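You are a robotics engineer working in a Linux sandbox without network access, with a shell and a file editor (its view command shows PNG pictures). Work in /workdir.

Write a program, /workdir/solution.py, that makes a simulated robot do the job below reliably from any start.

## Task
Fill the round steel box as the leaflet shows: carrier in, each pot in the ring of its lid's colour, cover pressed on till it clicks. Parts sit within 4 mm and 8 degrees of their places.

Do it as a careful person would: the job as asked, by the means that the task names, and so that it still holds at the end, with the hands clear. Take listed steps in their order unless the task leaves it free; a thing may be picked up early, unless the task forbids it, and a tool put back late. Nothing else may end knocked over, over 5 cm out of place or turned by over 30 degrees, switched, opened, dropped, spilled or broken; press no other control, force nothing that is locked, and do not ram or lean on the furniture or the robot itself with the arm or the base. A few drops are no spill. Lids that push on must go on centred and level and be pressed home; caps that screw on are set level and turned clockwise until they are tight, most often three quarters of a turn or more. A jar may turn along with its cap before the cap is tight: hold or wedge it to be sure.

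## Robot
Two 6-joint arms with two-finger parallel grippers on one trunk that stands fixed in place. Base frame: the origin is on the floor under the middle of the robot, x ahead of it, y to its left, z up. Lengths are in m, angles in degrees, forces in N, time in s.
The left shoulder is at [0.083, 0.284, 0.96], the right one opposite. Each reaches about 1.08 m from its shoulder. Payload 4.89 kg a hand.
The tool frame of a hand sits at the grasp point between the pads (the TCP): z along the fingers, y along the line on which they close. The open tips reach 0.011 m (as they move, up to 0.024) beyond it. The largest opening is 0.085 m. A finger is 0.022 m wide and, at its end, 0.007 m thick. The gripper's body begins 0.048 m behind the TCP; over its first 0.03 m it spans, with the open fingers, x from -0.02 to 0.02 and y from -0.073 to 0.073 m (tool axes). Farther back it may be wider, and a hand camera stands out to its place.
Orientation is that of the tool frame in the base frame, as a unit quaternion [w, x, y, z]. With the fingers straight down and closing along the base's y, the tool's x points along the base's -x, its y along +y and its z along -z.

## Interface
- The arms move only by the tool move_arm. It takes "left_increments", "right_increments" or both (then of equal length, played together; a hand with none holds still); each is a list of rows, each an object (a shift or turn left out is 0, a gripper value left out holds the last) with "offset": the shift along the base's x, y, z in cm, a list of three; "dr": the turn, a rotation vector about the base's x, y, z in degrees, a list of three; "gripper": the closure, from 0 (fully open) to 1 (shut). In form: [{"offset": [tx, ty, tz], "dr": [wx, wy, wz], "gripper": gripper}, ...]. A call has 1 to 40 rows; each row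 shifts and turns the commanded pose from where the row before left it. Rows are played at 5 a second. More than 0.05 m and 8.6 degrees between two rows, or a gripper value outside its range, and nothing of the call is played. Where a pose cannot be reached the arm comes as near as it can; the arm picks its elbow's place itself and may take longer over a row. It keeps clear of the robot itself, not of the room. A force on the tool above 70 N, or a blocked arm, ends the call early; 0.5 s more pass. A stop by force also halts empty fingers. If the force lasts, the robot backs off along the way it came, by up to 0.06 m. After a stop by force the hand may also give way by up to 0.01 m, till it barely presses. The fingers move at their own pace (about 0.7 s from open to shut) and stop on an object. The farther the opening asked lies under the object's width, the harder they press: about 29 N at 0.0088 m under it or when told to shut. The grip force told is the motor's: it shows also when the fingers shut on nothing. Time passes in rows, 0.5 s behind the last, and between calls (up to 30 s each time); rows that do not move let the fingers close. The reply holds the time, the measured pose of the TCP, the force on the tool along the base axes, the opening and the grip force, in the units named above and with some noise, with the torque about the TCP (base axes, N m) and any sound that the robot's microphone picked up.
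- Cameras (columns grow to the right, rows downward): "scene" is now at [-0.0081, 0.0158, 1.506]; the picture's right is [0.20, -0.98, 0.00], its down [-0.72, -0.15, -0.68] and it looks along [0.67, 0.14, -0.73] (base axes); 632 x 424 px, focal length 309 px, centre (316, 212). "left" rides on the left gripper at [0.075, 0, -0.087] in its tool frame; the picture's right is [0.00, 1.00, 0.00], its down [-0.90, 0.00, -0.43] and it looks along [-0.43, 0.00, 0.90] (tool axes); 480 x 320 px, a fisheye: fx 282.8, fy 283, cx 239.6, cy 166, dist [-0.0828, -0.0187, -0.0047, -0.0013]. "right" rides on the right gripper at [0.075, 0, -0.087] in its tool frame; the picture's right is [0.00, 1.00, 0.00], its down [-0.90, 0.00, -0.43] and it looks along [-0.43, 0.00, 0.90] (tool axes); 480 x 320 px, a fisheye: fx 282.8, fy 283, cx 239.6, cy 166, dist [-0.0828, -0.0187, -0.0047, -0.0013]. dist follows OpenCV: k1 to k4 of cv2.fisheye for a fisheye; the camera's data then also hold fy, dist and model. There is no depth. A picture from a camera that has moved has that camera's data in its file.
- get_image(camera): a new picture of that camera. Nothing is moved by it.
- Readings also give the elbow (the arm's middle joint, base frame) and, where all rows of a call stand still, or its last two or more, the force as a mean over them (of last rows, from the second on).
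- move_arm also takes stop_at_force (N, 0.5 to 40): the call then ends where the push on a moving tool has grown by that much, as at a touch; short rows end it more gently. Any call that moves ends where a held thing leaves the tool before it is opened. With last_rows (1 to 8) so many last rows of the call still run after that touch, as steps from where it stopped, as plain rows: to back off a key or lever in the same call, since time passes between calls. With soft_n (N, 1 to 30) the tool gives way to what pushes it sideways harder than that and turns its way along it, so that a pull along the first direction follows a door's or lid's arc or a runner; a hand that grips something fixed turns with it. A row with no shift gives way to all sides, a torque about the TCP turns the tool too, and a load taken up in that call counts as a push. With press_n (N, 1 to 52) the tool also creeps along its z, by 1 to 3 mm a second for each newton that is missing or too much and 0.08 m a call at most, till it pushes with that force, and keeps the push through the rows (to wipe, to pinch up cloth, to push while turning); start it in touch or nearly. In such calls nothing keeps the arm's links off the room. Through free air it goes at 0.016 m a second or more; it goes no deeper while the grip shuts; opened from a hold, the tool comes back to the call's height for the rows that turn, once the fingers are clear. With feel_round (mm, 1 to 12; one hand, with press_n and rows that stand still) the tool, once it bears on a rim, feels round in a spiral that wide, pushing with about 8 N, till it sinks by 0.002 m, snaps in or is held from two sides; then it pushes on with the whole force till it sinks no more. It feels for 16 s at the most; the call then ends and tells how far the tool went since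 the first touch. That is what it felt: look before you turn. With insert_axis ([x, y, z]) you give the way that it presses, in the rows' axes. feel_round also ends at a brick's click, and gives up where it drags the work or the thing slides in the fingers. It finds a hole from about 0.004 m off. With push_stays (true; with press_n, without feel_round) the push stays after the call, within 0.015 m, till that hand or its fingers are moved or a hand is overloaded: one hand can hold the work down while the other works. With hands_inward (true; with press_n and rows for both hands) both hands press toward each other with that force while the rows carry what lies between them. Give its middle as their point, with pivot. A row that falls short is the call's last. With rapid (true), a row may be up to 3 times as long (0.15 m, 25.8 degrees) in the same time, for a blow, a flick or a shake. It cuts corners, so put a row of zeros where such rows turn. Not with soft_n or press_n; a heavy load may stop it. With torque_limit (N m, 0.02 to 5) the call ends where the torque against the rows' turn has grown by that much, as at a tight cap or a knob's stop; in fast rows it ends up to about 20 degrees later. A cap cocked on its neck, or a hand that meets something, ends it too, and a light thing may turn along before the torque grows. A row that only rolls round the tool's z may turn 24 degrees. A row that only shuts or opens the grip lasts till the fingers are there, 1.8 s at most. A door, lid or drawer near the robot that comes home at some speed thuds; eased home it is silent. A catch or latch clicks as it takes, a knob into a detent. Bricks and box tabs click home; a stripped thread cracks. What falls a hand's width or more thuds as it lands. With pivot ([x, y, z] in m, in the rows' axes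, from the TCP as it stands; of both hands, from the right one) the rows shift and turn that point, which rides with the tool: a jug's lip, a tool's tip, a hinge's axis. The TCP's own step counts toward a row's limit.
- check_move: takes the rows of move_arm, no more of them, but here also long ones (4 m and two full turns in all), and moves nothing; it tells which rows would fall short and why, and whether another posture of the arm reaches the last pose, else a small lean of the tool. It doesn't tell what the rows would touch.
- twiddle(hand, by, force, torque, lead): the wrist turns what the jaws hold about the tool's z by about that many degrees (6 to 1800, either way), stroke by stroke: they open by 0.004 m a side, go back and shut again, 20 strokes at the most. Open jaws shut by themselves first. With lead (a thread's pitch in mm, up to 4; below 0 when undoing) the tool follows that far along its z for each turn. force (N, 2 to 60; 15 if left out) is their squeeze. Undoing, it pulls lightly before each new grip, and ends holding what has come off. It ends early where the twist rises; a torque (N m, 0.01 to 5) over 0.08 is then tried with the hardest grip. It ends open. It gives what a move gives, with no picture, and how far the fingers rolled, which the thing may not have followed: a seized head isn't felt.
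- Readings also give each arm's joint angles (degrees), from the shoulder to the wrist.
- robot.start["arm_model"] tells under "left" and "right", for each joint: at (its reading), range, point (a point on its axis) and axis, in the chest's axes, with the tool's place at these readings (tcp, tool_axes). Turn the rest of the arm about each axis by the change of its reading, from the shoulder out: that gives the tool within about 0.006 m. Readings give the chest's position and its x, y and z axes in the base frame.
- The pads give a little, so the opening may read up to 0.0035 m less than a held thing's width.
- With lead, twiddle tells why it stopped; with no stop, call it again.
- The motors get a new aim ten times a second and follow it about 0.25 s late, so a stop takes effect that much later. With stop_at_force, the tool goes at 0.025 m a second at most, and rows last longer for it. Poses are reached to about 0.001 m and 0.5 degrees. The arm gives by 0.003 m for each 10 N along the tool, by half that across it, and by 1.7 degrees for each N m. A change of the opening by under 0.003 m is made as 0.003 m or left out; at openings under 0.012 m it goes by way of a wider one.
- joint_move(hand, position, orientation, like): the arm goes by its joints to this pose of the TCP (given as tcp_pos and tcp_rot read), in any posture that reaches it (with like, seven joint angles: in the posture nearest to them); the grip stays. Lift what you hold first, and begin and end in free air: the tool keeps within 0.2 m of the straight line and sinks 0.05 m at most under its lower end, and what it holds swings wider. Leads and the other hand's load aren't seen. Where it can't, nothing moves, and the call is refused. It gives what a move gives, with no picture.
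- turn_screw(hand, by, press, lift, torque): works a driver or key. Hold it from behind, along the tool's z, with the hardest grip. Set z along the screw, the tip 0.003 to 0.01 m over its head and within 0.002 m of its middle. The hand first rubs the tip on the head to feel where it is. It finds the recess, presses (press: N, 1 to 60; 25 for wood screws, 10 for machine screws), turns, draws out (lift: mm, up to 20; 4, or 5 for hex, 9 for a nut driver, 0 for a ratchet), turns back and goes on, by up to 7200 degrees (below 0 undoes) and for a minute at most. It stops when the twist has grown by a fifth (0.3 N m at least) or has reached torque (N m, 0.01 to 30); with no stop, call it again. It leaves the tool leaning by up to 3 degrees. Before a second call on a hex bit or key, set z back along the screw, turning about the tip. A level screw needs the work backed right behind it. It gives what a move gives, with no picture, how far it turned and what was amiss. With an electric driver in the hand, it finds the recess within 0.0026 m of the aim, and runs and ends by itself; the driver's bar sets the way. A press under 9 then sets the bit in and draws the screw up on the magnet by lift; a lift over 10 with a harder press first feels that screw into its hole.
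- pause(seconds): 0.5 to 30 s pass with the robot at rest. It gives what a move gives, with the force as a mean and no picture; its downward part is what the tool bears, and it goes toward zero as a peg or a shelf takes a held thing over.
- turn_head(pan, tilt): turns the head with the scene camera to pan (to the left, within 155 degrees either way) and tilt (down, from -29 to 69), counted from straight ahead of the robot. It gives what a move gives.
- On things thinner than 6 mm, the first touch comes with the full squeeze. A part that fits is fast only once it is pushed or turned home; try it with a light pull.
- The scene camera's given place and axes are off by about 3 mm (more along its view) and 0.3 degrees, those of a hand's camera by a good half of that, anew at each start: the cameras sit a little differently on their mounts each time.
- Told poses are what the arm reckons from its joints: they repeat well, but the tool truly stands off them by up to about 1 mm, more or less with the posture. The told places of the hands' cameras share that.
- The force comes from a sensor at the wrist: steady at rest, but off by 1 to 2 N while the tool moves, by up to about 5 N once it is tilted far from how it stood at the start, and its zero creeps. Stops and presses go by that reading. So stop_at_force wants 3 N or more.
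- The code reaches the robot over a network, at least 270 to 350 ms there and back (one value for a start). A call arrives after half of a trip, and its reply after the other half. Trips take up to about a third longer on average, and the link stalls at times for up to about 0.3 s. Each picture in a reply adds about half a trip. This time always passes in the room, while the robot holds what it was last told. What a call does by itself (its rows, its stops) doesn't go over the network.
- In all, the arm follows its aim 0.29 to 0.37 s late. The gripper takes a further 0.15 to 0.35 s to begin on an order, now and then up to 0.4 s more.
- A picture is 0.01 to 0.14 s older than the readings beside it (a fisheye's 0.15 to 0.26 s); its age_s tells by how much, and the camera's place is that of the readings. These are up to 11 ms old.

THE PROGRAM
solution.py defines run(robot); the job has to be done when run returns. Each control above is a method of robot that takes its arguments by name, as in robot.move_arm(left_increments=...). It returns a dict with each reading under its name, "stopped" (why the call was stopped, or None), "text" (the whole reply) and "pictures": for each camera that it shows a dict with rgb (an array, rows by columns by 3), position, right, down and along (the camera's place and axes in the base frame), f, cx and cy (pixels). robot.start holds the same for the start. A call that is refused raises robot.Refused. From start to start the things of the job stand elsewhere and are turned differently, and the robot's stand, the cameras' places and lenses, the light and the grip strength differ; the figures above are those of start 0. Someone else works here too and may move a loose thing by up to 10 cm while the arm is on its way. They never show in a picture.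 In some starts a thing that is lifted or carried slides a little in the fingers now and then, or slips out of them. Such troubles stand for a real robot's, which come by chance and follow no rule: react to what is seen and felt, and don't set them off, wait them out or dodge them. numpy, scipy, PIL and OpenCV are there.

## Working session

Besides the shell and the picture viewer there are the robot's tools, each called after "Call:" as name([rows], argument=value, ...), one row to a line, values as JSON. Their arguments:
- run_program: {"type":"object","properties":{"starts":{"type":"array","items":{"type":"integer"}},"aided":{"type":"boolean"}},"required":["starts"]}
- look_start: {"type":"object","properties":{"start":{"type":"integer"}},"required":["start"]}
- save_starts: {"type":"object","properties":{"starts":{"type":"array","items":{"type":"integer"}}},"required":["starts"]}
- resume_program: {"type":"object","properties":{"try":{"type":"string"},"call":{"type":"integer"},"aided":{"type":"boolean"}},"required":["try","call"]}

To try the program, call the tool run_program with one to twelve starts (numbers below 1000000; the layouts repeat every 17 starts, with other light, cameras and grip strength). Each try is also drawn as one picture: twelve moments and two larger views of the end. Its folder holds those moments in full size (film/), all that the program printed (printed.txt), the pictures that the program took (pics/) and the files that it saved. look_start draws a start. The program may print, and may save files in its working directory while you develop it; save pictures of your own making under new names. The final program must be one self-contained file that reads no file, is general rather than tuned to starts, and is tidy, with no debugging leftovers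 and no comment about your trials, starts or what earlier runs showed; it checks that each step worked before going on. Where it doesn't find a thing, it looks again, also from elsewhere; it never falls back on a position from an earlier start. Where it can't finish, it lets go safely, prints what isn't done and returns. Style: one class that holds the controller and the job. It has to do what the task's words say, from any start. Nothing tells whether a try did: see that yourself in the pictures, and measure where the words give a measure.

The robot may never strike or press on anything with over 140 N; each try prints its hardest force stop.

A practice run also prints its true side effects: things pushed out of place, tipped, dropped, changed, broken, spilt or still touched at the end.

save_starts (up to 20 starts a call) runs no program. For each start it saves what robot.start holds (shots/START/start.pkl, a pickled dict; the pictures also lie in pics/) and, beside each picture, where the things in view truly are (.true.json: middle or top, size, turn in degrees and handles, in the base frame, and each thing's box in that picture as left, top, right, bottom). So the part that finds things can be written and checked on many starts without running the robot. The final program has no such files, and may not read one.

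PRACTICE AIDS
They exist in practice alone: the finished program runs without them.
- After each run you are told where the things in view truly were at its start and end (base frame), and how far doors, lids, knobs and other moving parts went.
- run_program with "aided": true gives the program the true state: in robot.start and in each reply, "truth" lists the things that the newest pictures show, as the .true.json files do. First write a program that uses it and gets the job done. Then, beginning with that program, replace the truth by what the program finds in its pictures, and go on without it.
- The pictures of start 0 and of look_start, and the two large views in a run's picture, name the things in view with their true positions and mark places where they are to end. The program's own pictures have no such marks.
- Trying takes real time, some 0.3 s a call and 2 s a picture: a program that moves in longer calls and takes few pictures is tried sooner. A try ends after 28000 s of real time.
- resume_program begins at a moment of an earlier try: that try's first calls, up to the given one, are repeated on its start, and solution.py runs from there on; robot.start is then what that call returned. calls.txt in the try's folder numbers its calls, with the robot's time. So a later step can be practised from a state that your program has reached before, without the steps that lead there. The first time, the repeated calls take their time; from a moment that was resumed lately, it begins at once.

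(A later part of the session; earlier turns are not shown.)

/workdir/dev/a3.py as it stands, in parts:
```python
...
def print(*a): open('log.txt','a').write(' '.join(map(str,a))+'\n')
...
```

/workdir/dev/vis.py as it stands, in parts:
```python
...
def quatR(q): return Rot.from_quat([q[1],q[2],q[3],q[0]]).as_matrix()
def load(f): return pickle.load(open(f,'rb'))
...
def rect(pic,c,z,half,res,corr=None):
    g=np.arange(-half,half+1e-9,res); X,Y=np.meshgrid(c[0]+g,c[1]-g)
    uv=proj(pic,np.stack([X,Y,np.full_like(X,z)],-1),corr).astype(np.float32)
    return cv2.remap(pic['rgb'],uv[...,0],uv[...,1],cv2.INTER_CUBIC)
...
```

```bash
cd /workdir && cat dev/vis.py dev/pm.py dev/mont.py dev/ev.py; ls runs; ls runs/007_start8 | head -80
```

```text
import numpy as np, cv2, pickle, json
from scipy.spatial.transform import Rotation as Rot
from scipy.optimize import least_squares
from scipy import ndimage as ndi
def quatR(q): return Rot.from_quat([q[1],q[2],q[3],q[0]]).as_matrix()
def load(f): return pickle.load(open(f,'rb'))
def proj(pic,P,corr=None):
    R=np.array([pic['right'],pic['down'],pic['along']]); 
    c=(np.asarray(P)-np.array(pic['position']))@R.T
    if corr is not None:
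        c=(c-corr[:3])@Rot.from_rotvec(corr[3:6]).as_matrix()
    if pic.get('model')=='fisheye':
        r=np.hypot(c[...,0],c[...,1])+1e-12; th=np.arctan2(r,c[...,2]); k=pic['dist']; t2=th*th
        d=th*(1+t2*(k[0]+t2*(k[1]+t2*(k[2]+t2*k[3]))))/r
        if corr is not None and len(corr)>6:
            d=d*(1+corr[6]); 
        return np.stack([pic['cx']+pic['f']*d*c[...,0],pic['cy']+pic['fy']*d*c[...,1]],-1)
    return np.stack([pic['cx']+pic['f']*c[...,0]/c[...,2],pic['cy']+pic['f']*c[...,1]/c[...,2]],-1)
def rect(pic,c,z,half,res,corr=None):
    g=np.arange(-half,half+1e-9,res); X,Y=np.meshgrid(c[0]+g,c[1]-g)
    uv=proj(pic,np.stack([X,Y,np.full_like(X,z)],-1),corr).astype(np.float32)
    return cv2.remap(pic['rgb'],uv[...,0],uv[...,1],cv2.INTER_CUBIC)
def circ(c,r,n=120):
    a=np.linspace(0,2*np.pi,n,endpoint=False)
    return np.stack([c[0]+r*np.cos(a),c[1]+r*np.sin(a),np.full(n,c[2])],-1)
def draw(pic,circles,sc=3,corr=None,gain=1.0):
    im=cv2.resize(np.clip(pic['rgb'][:,:,::-1]*gain,0,255).astype(np.uint8),None,fx=sc,fy=sc,interpolation=cv2.INTER_CUBIC)
    for c,r in circles:
        for u in proj(pic,circ(c,r,90),corr):
            cv2.circle(im,(int((u[0]+.5)*sc),int((u[1]+.5)*sc)),1,(255,0,255),-1)
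    return im
import sys,cv2,numpy as np,pickle
out=sys.argv[1]; cols=int(sys.argv[2]); sc=float(sys.argv[3]); fs=sys.argv[4:]
ims=[]
for f in fs:
    d=pickle.load(open(f,'rb')); im=d['pic']['rgb'][:,:,::-1]
    if d['pic'].get('model')=='fisheye': im=cv2.rotate(im,cv2.ROTATE_180)
    g=min(2.0,110/im.mean()); im=np.clip(im*max(g,1),0,255).astype(np.uint8)
    im=cv2.resize(im,None,fx=sc,fy=sc,interpolation=cv2.INTER_CUBIC)
    cv2.putText(im,'/'.join(f.split('/')[-2:])[-40:],(3,12),0,0.45,(0,255,255),1)
    ims.append(im)
H=max(i.shape[0] for i in ims); W=max(i.shape[1] for i in ims)
ims=[cv2.copyMakeBorder(i,0,H-i.shape[0],0,W-i.shape[1],0) for i in ims]
while len(ims)%cols: ims.append(ims[0]*0)
cv2.imwrite(out,np.vstack([np.hstack(ims[i:i+cols]) for i in range(0,len(ims),cols)]))
import sys,cv2,numpy as np
out=sys.argv[1]; cols=int(sys.argv[2]); sc=float(sys.argv[3]); rot=int(sys.argv[4]); fs=sys.argv[5:]
ims=[]
for f in fs:
    im=cv2.imread(f)
    if rot: im=cv2.rotate(im,cv2.ROTATE_180)
    im=cv2.resize(im,None,fx=sc,fy=sc,interpolation=cv2.INTER_CUBIC)
    cv2.putText(im,'/'.join(f.split('/')[-3:])[-40:],(3,12),0,0.4,(0,255,255),1)
    ims.append(im)
H=max(i.shape[0] for i in ims); W=max(i.shape[1] for i in ims)
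ims=[cv2.copyMakeBorder(i,0,H-i.shape[0],0,W-i.shape[1],0) for i in ims]
while len(ims)%cols: ims.append(ims[0]*0)
cv2.imwrite(out,np.vstack([np.hstack(ims[i:i+cols]) for i in range(0,len(ims),cols)]))
import re,numpy as np,sys
for d in sys.argv[1:]:
    print('==',d)
    L=open(d+'/log.txt').read().split('\n')
    ref=None
    print(' '.join(l[l.index("'"):-1].replace("'","").replace(' ','') for l in L if l.startswith('plan (')))
    for i,l in enumerate(L):
        if re.search('MOVED|LOST|NO PLAN|left the tool|reach|thud',l): print(i,l[:200])
        m=re.match(r'\s+inhand (\w+) \[(.*)\] (\S+) (\S+)',l)
        if m:
            v=np.array(m[2].split(),float)
            if m[1]=='held': ref=v,float(m[3]),float(m[4])
            elif abs(v[2]-ref[0][2])>1.6 or abs(np.hypot(*v[:2])-np.hypot(*ref[0][:2]))>1.6 or abs(float(m[3])-ref[1])>1.5: print(i,l,ref[0]); ref=v,float(m[3]),float(m[4])
    print('snap' if any('snap' in l for l in L) else 'NO SNAP')
002_start1
003_start0
004_start1
005_start0
006_start1
006_start2
006_start3
006_start4
006_start5
006_start6
007_start10
007_start11
007_start12
007_start13
007_start14
007_start15
007_start16
007_start7
007_start8
007_start9
001_scene0.pkl
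002_survey0.pkl
003_survey1.pkl
004_box_view.pkl
005_carrier_hover.pkl
006_carrier_at.pkl
007_carrier_held.pkl
008_carrier_lifted.pkl
009_carrier_over.pkl
010_carrier_set.pkl
011_carrier_left.pkl
012_green_hover.pkl
013_green_at.pkl
014_green_held.pkl
015_green_lifted.pkl
016_green_over.pkl
017_green_low.pkl
018_green_left.pkl
019_white_hover.pkl
020_white_at.pkl
021_white_held.pkl
022_white_lifted.pkl
023_white_over.pkl
024_white_low.pkl
025_white_left.pkl
026_brown_hover.pkl
027_brown_at.pkl
028_brown_held.pkl
029_brown_lifted.pkl
030_brown_over.pkl
031_brown_low.pkl
032_brown_left.pkl
033_red_hover.pkl
034_red_at.pkl
035_red_held.pkl
036_red_lifted.pkl
037_red_over.pkl
038_red_low.pkl
039_red_left.pkl
040_blue_hover.pkl
041_blue_at.pkl
042_blue_held.pkl
043_blue_lifted.pkl
044_blue_over.pkl
045_blue_low.pkl
046_blue_left.pkl
047_yellow_hover.pkl
048_yellow_at.pkl
049_yellow_held.pkl
050_yellow_lifted.pkl
051_yellow_over.pkl
052_yellow_low.pkl
053_yellow_left.pkl
054_cover_hover.pkl
055_cover_at.pkl
056_cover_held.pkl
057_cover_lifted.pkl
058_cover_over.pkl
059_cover_low.pkl
060_cover_touch.pkl
061_cover_pressed.pkl
062_cover_left.pkl
063_scene1.pkl
calls.txt
film
film.png
log.txt
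pics
printed.txt
solution.py
```

```bash
cd /workdir && R=runs/007_start8; python dev/pm.py m0.png 3 1.2 $R/001_scene0.pkl $R/002_survey0.pkl $R/003_survey1.pkl $R/004_box_view.pkl $R/005_carrier_hover.pkl $R/006_carrier_at.pkl; python dev/pm.py m1.png 4 1.0 $R/007*.pkl $R/008*.pkl $R/009*.pkl $R/010*.pkl $R/011*.pkl $R/012*.pkl $R/013*.pkl $R/014*.pkl $R/015*.pkl $R/016*.pkl $R/017*.pkl $R/018*.pkl $R/051*.pkl $R/052*.pkl $R/053*.pkl $R/054*.pkl $R/055*.pkl $R/058*.pkl $R/059*.pkl $R/062*.pkl
```

```text
(no output)
```

View /workdir/m0.png

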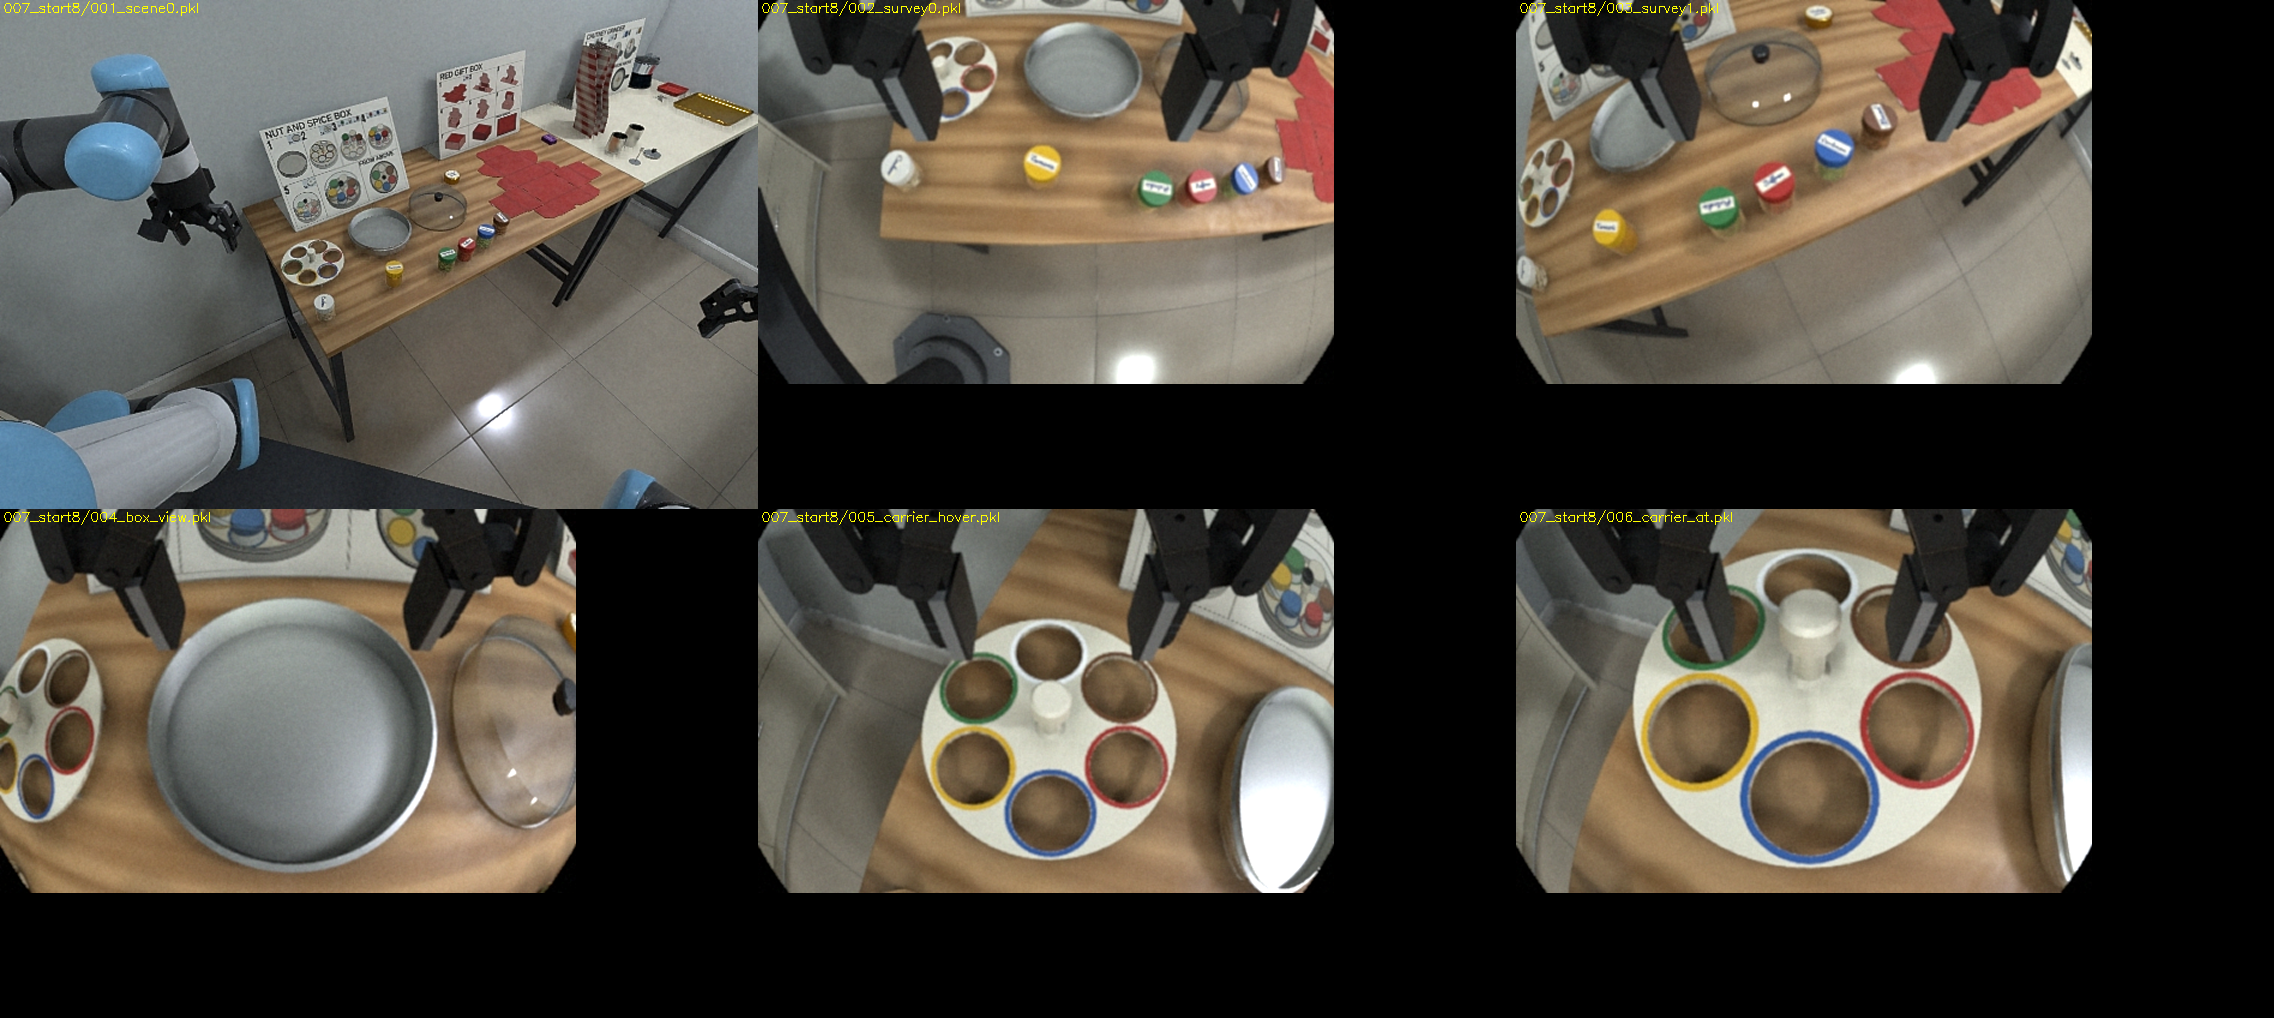

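View /workdir/m1.png

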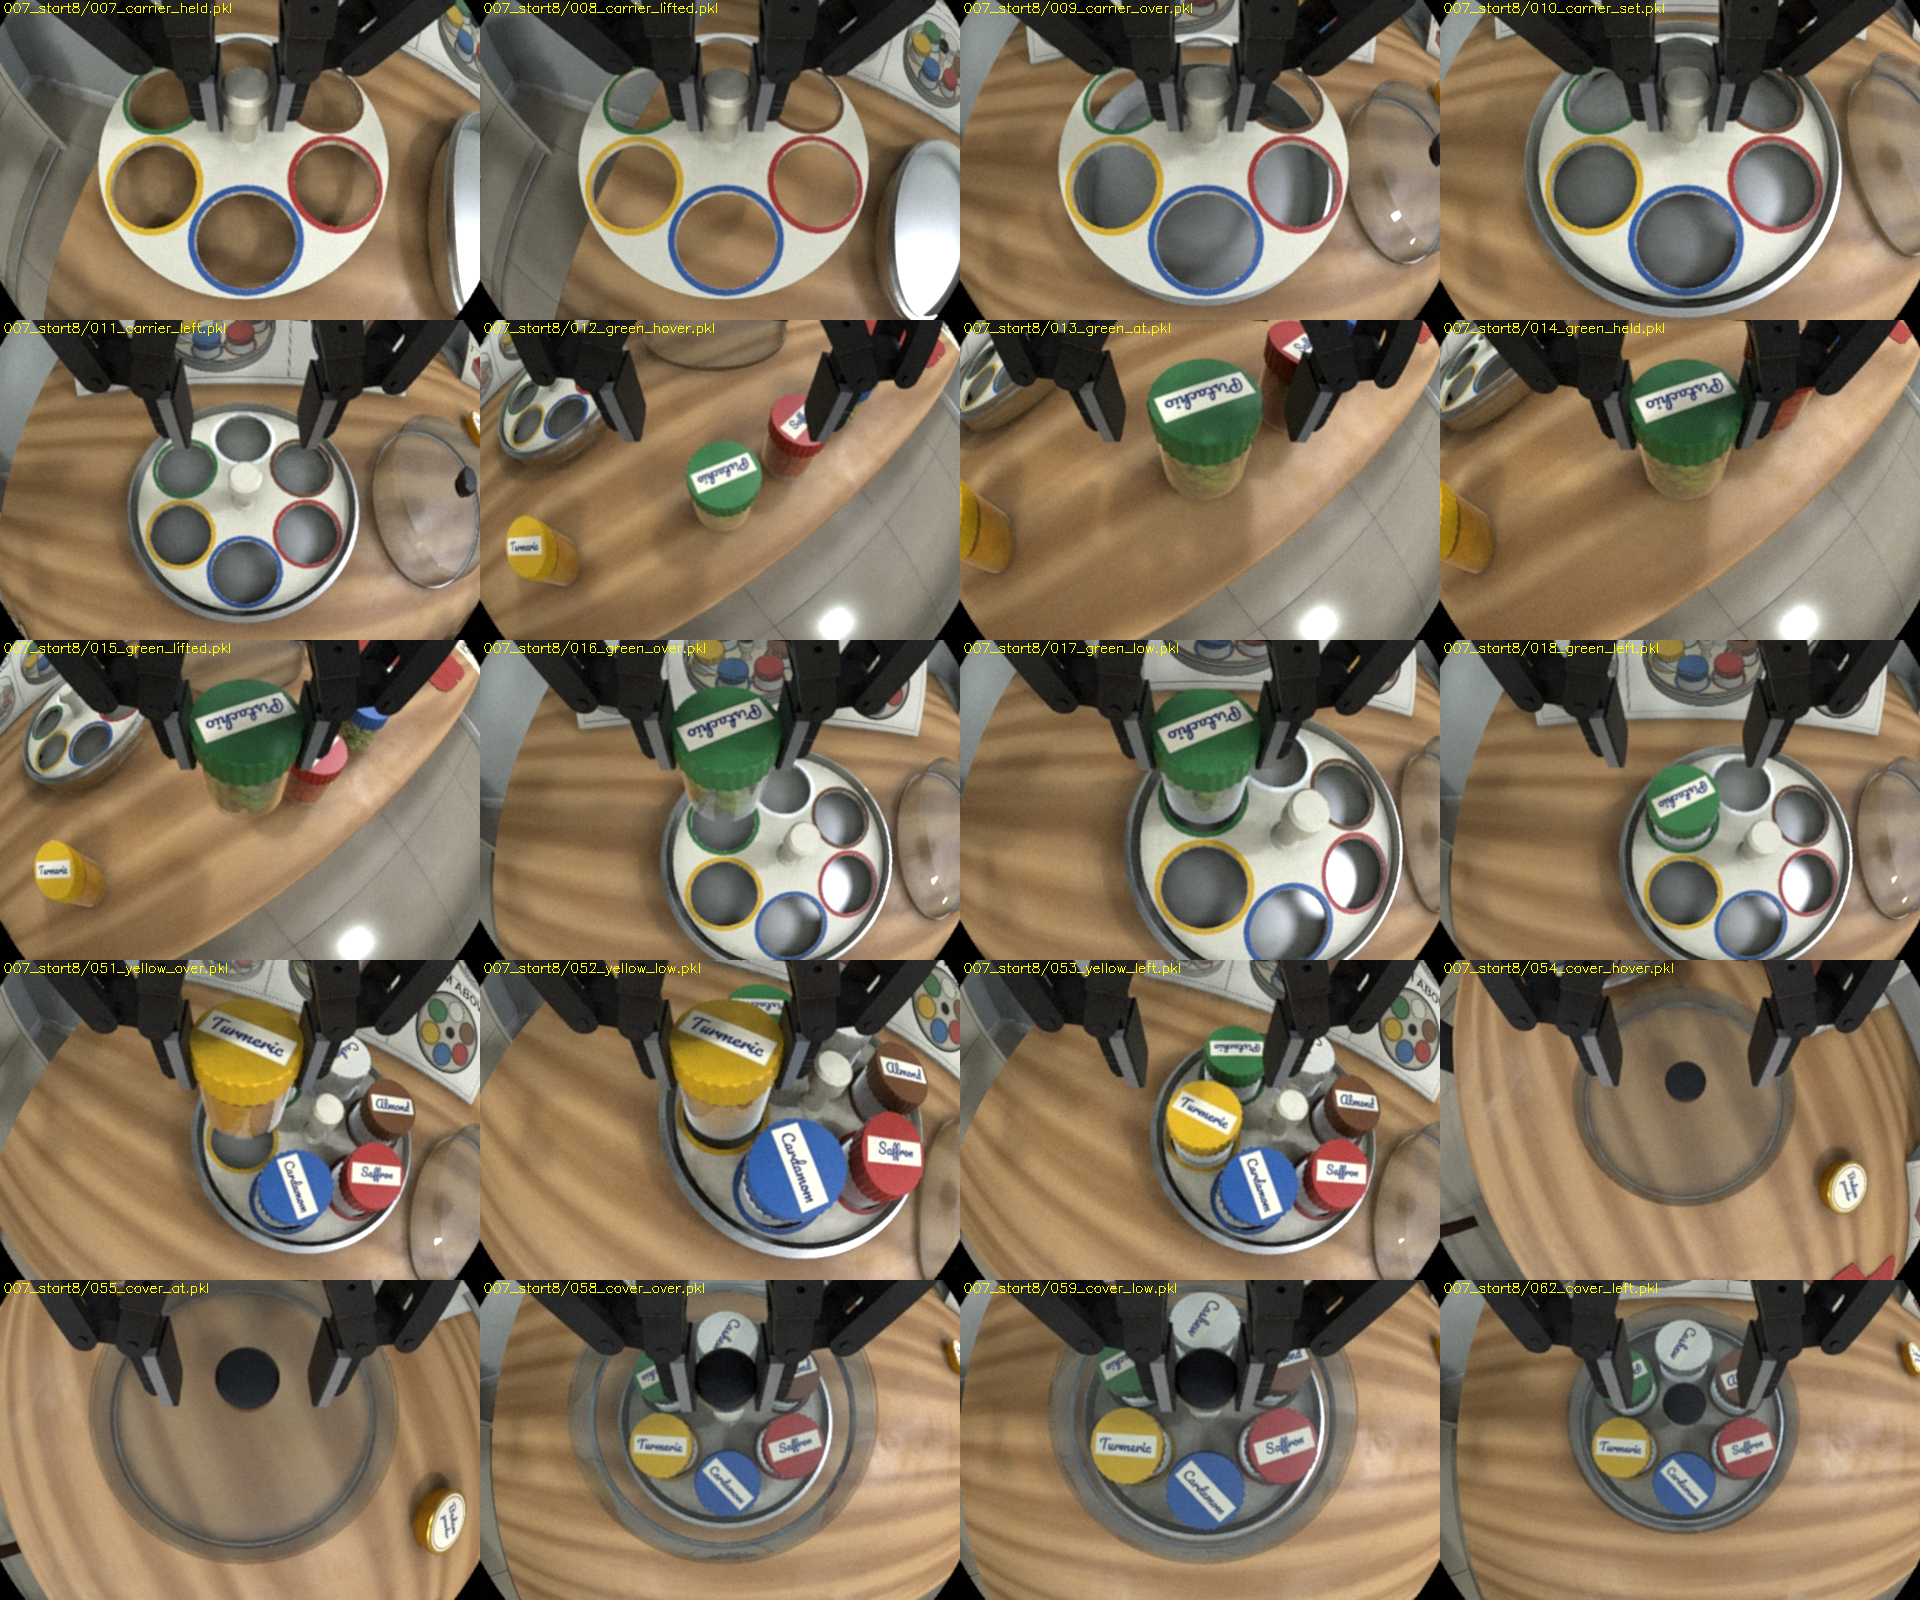

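```bash
cd /workdir && ls runs/003_start0 runs/004_start1 | tr '\n' ' '; cat > dev/t2.py <<'E'
import sys; sys.path.insert(0,'dev')
from vis import *
import glob
ims=[]
for d in sorted(glob.glob('runs/00[567]_*'),key=lambda s:int(s.split('start')[1])):
    p=load(glob.glob(d+'/*scene0.pkl')[0]); c=np.array(p['truth']['round steel box']['centre'])
    im=rect(p['pic'],c+[-0.03,-0.05,0],0.78,0.4,0.0025)[:,:,::-1]
    ims.append(np.ascontiguousarray(im))
ims.append(ims[0]*0)
cv2.imwrite('m0.png',np.vstack([np.hstack(ims[i:i+6]) for i in range(0,18,6)]))
E
python dev/t2.py
```

```text
runs/003_start0: box0.pkl box0.png box1.pkl box1.png calls.txt carrier0.pkl carrier0.png carrier1.pkl carrier1.png cover0.pkl cover0.png cover1.pkl cover1.png film film.png leaf0.pkl leaf0.png leaf1.pkl leaf1.png leaf2.pkl leaf2.png leaf3.pkl leaf3.png leaf4.pkl leaf4.png leaf5.pkl leaf5.png leaf6.pkl leaf6.png pics pot0.pkl pot0.png pot1.pkl pot1.png printed.txt solution.py  runs/004_start1: box0.pkl box0.png box1.pkl box1.png box2.pkl box2.png box3.pkl box3.png box4.pkl box4.png calls.txt car0.pkl car0.png car1.pkl car1.png car2.pkl car2.png car3.pkl car3.png car4.pkl car4.png car5.pkl car5.png car6.pkl car6.png cov0.pkl cov0.png cov1.pkl cov1.png cov2.pkl cov2.png cov3.pkl cov3.png film film.png grip100.pkl grip100.png grip30.pkl grip30.png grip45.pkl grip45.png grip60.pkl grip60.png grip75.pkl grip75.png pics pot0.pkl pot0.png pot1.pkl pot1.png pot2.pkl pot2.png pot3.pkl pot3.png printed.txt solution.py 
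```

View /workdir/m0.png

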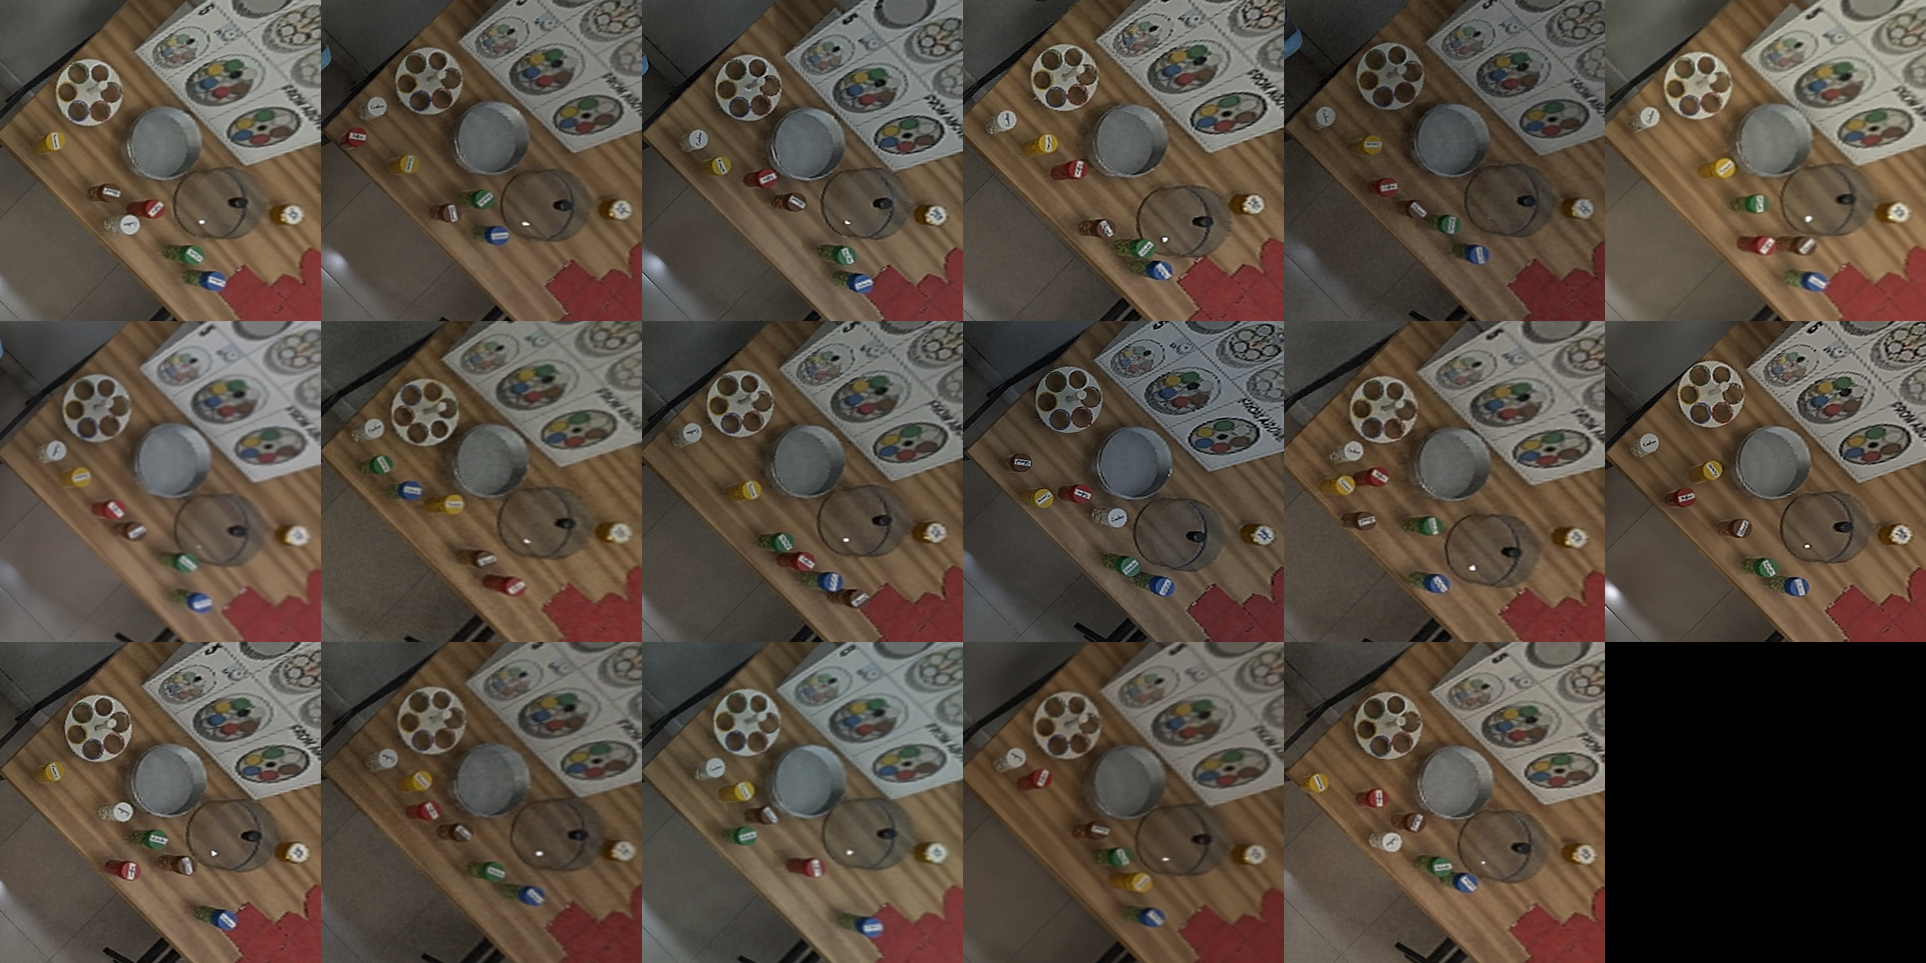

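```bash
cd /workdir && R=runs/004_start1; python dev/pm.py m0.png 3 1.4 $R/car5.pkl $R/car6.pkl $R/box3.pkl $R/box4.pkl $R/cov2.pkl $R/cov3.pkl $R/pot2.pkl $R/pot3.pkl runs/005_start0/062_yellow_lifted.pkl; python -c "
import pickle
d=pickle.load(open('$R/car5.pkl','rb')); print(d.keys()); print({k:(v if k!='rgb' else v.shape) for k,v in d['pic'].items()})"
```

```text
dict_keys(['pic', 'last', 'truth'])
{'position': array([0.5572, 0.3277, 1.0367]), 'right': array([ 0.0182, -0.9998,  0.0103]), 'down': array([-0.9958, -0.0172,  0.0898]), 'along': array([-0.0896, -0.0119, -0.9959]), 'f': 282.8, 'cx': 239.6, 'cy': 166.0, 'fy': 283.0, 'dist': array([-0.0828, -0.0187, -0.0047, -0.0013]), 'model': 'fisheye', 'age_s': 0.193, 'rgb': (320, 480, 3)}
```

View /workdir/m0.png

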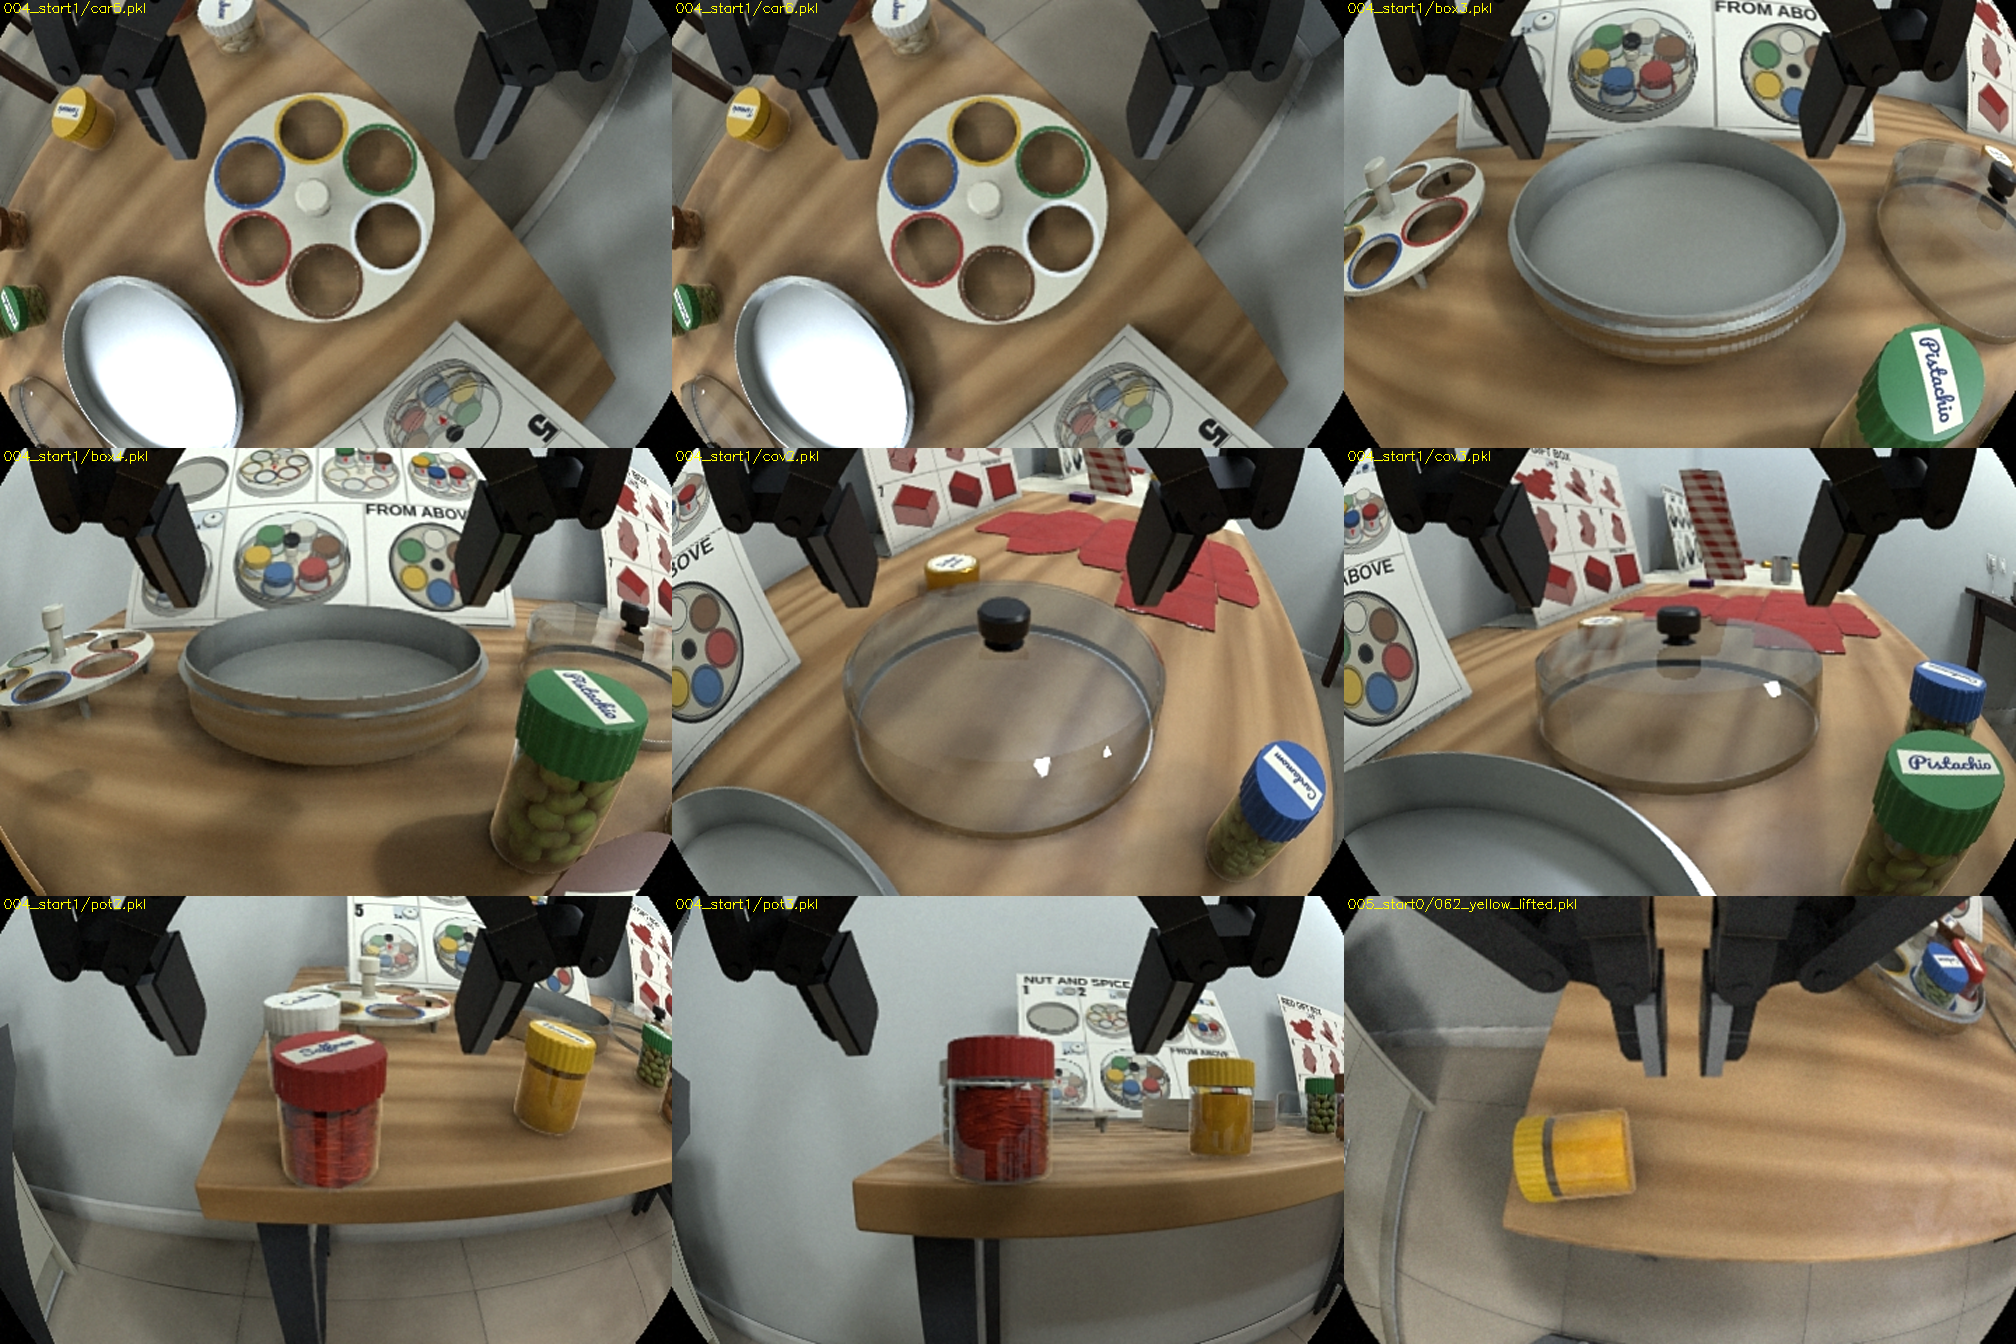

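```bash
cd /workdir && cat > dev/t2.py <<'E'
import sys; sys.path.insert(0,'dev')
from vis import *
import glob
np.set_printoptions(precision=3,suppress=True,linewidth=150)
a=np.radians(25.5); M=np.array([[0,1,0],[-np.cos(a),0,-np.sin(a)],[-np.sin(a),0,np.cos(a)]])
for d in ['runs/007_start8','runs/007_start9','runs/006_start3','runs/007_start12']:
  for h in ('left','right'):
    W=[];T=[];P=[]
    for f in sorted(glob.glob(d+'/*.pkl')):
        p=load(f)
        if p['cam']!=h: continue
        R=quatR(p['last'][h+'_tcp_rot']); t=np.array(p['last'][h+'_tcp_pos']); pic=p['pic']
        C=np.array([pic['right'],pic['down'],pic['along']]).T; N=R@M.T
        W.append(Rot.from_matrix(C@N.T).as_rotvec(degrees=True)); T.append(Rot.from_matrix(R.T@C@M).as_rotvec(degrees=True)); P.append((pic['position']-t-R@[0.075,0,-0.087])*1000)
    if W: print(d,h,len(W),'world',np.mean(W,0),np.std(W,0),'tool',np.mean(T,0),np.std(T,0),'pos',np.mean(P,0),np.std(P,0))
  print(p['last']['left_tcp_rot'],p['last']['left_tcp_pos'],{k:v for k,v in pic.items() if k!='rgb'})
s=load('shots/3/start.pkl'); print(s.keys()); print({k:v for k,v in s['pictures']['left'].items() if k!='rgb'})
E
python dev/t2.py
```

```text
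runs/007_start8 left 61 world [ 0.07  -0.027  0.009] [0.045 0.045 0.041] tool [-0.025 -0.06  -0.007] [0.053 0.05  0.044] pos [-1.726 -0.169 -0.552] [0.171 0.233 0.22 ]
[-0.001, 0.001, 1.0, 0.002] [0.3807, 0.4194, 1.0498] {'position': array([0.758, 0.174, 1.01 ]), 'right': array([-0.704,  0.71 ,  0.001]), 'down': array([0.706, 0.701, 0.098]), 'along': array([ 0.068,  0.07 , -0.995]), 'f': 282.8, 'cx': 239.6, 'cy': 166.0, 'fy': 283.0, 'dist': array([-0.083, -0.019, -0.005, -0.001]), 'model': 'fisheye', 'age_s': 0.217}
runs/007_start9 left 45 world [-0.002  0.009  0.033] [0.056 0.048 0.034] tool [-0.003  0.007 -0.033] [0.059 0.045 0.034] pos [-1.551 -0.604 -0.483] [0.148 0.202 0.207]
runs/007_start9 right 16 world [-0.    -0.017  0.042] [0.033 0.043 0.055] tool [ 0.008 -0.017 -0.042] [0.021 0.05  0.055] pos [ 0.305 -0.452 -0.255] [0.189 0.166 0.128]
[0.002, 0.002, 1.0, 0.0] [0.381, 0.4201, 1.0497] {'position': array([0.663, 0.004, 0.99 ]), 'right': array([-0.709,  0.705,  0.002]), 'down': array([0.637, 0.639, 0.43 ]), 'along': array([ 0.302,  0.306, -0.903]), 'f': 282.8, 'cx': 239.6, 'cy': 166.0, 'fy': 283.0, 'dist': array([-0.083, -0.019, -0.005, -0.001]), 'model': 'fisheye', 'age_s': 0.19}
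runs/006_start3 left 61 world [0.008 0.013 0.04 ] [0.05  0.052 0.049] tool [-0.014  0.005 -0.04 ] [0.05  0.054 0.048] pos [-0.933  1.599 -0.612] [0.206 0.186 0.146]
[-0.001, -0.001, 1.0, 0.002] [0.3796, 0.419, 1.0505] {'position': array([0.825, 0.204, 0.997]), 'right': array([-0.707,  0.707,  0.006]), 'down': array([ 0.705,  0.705, -0.076]), 'along': array([-0.058, -0.05 , -0.997]), 'f': 282.8, 'cx': 239.6, 'cy': 166.0, 'fy': 283.0, 'dist': array([-0.083, -0.019, -0.005, -0.001]), 'model': 'fisheye', 'age_s': 0.182}
runs/007_start12 left 45 world [-0.038 -0.019 -0.04 ] [0.042 0.058 0.047] tool [0.042 0.013 0.04 ] [0.043 0.055 0.047] pos [-0.514 -1.587 -0.606] [0.185 0.245 0.206]
runs/007_start12 right 16 world [-0.028 -0.022 -0.054] [0.034 0.058 0.027] tool [ 0.033 -0.009  0.053] [0.046 0.051 0.026] pos [ 0.364  0.04  -0.229] [0.176 0.157 0.112]
[-0.001, 0.0, 1.0, 0.0] [0.3802, 0.4197, 1.05] {'position': array([0.688, 0.029, 0.966]), 'right': array([-0.707,  0.707, -0.004]), 'down': array([0.575, 0.578, 0.579]), 'along': array([ 0.412,  0.407, -0.816]), 'f': 282.8, 'cx': 239.6, 'cy': 166.0, 'fy': 283.0, 'dist': array([-0.083, -0.019, -0.005, -0.001]), 'model': 'fisheye', 'age_s': 0.21}
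dict_keys(['stopped', 'text', 'time', 'left_tcp_pos', 'left_tcp_rot', 'left_force', 'left_ft_torque', 'left_grip_width', 'left_grip_force', 'left_joint angles', 'left_elbow', 'right_tcp_pos', 'right_tcp_rot', 'right_force', 'right_ft_torque', 'right_grip_width', 'right_grip_force', 'right_joint angles', 'right_elbow', 'chest position', 'chest axes', 'head pan, tilt', 'pictures', 'arm_model'])
{'position': array([0.574, 0.243, 1.11 ]), 'right': array([-0.002,  1.   ,  0.   ]), 'down': array([0.903, 0.002, 0.43 ]), 'along': array([ 0.43 ,  0.001, -0.903]), 'f': 282.8, 'cx': 239.6, 'cy': 166.0, 'fy': 283.0, 'dist': array([-0.083, -0.019, -0.005, -0.001]), 'model': 'fisheye', 'age_s': 0.207}
```

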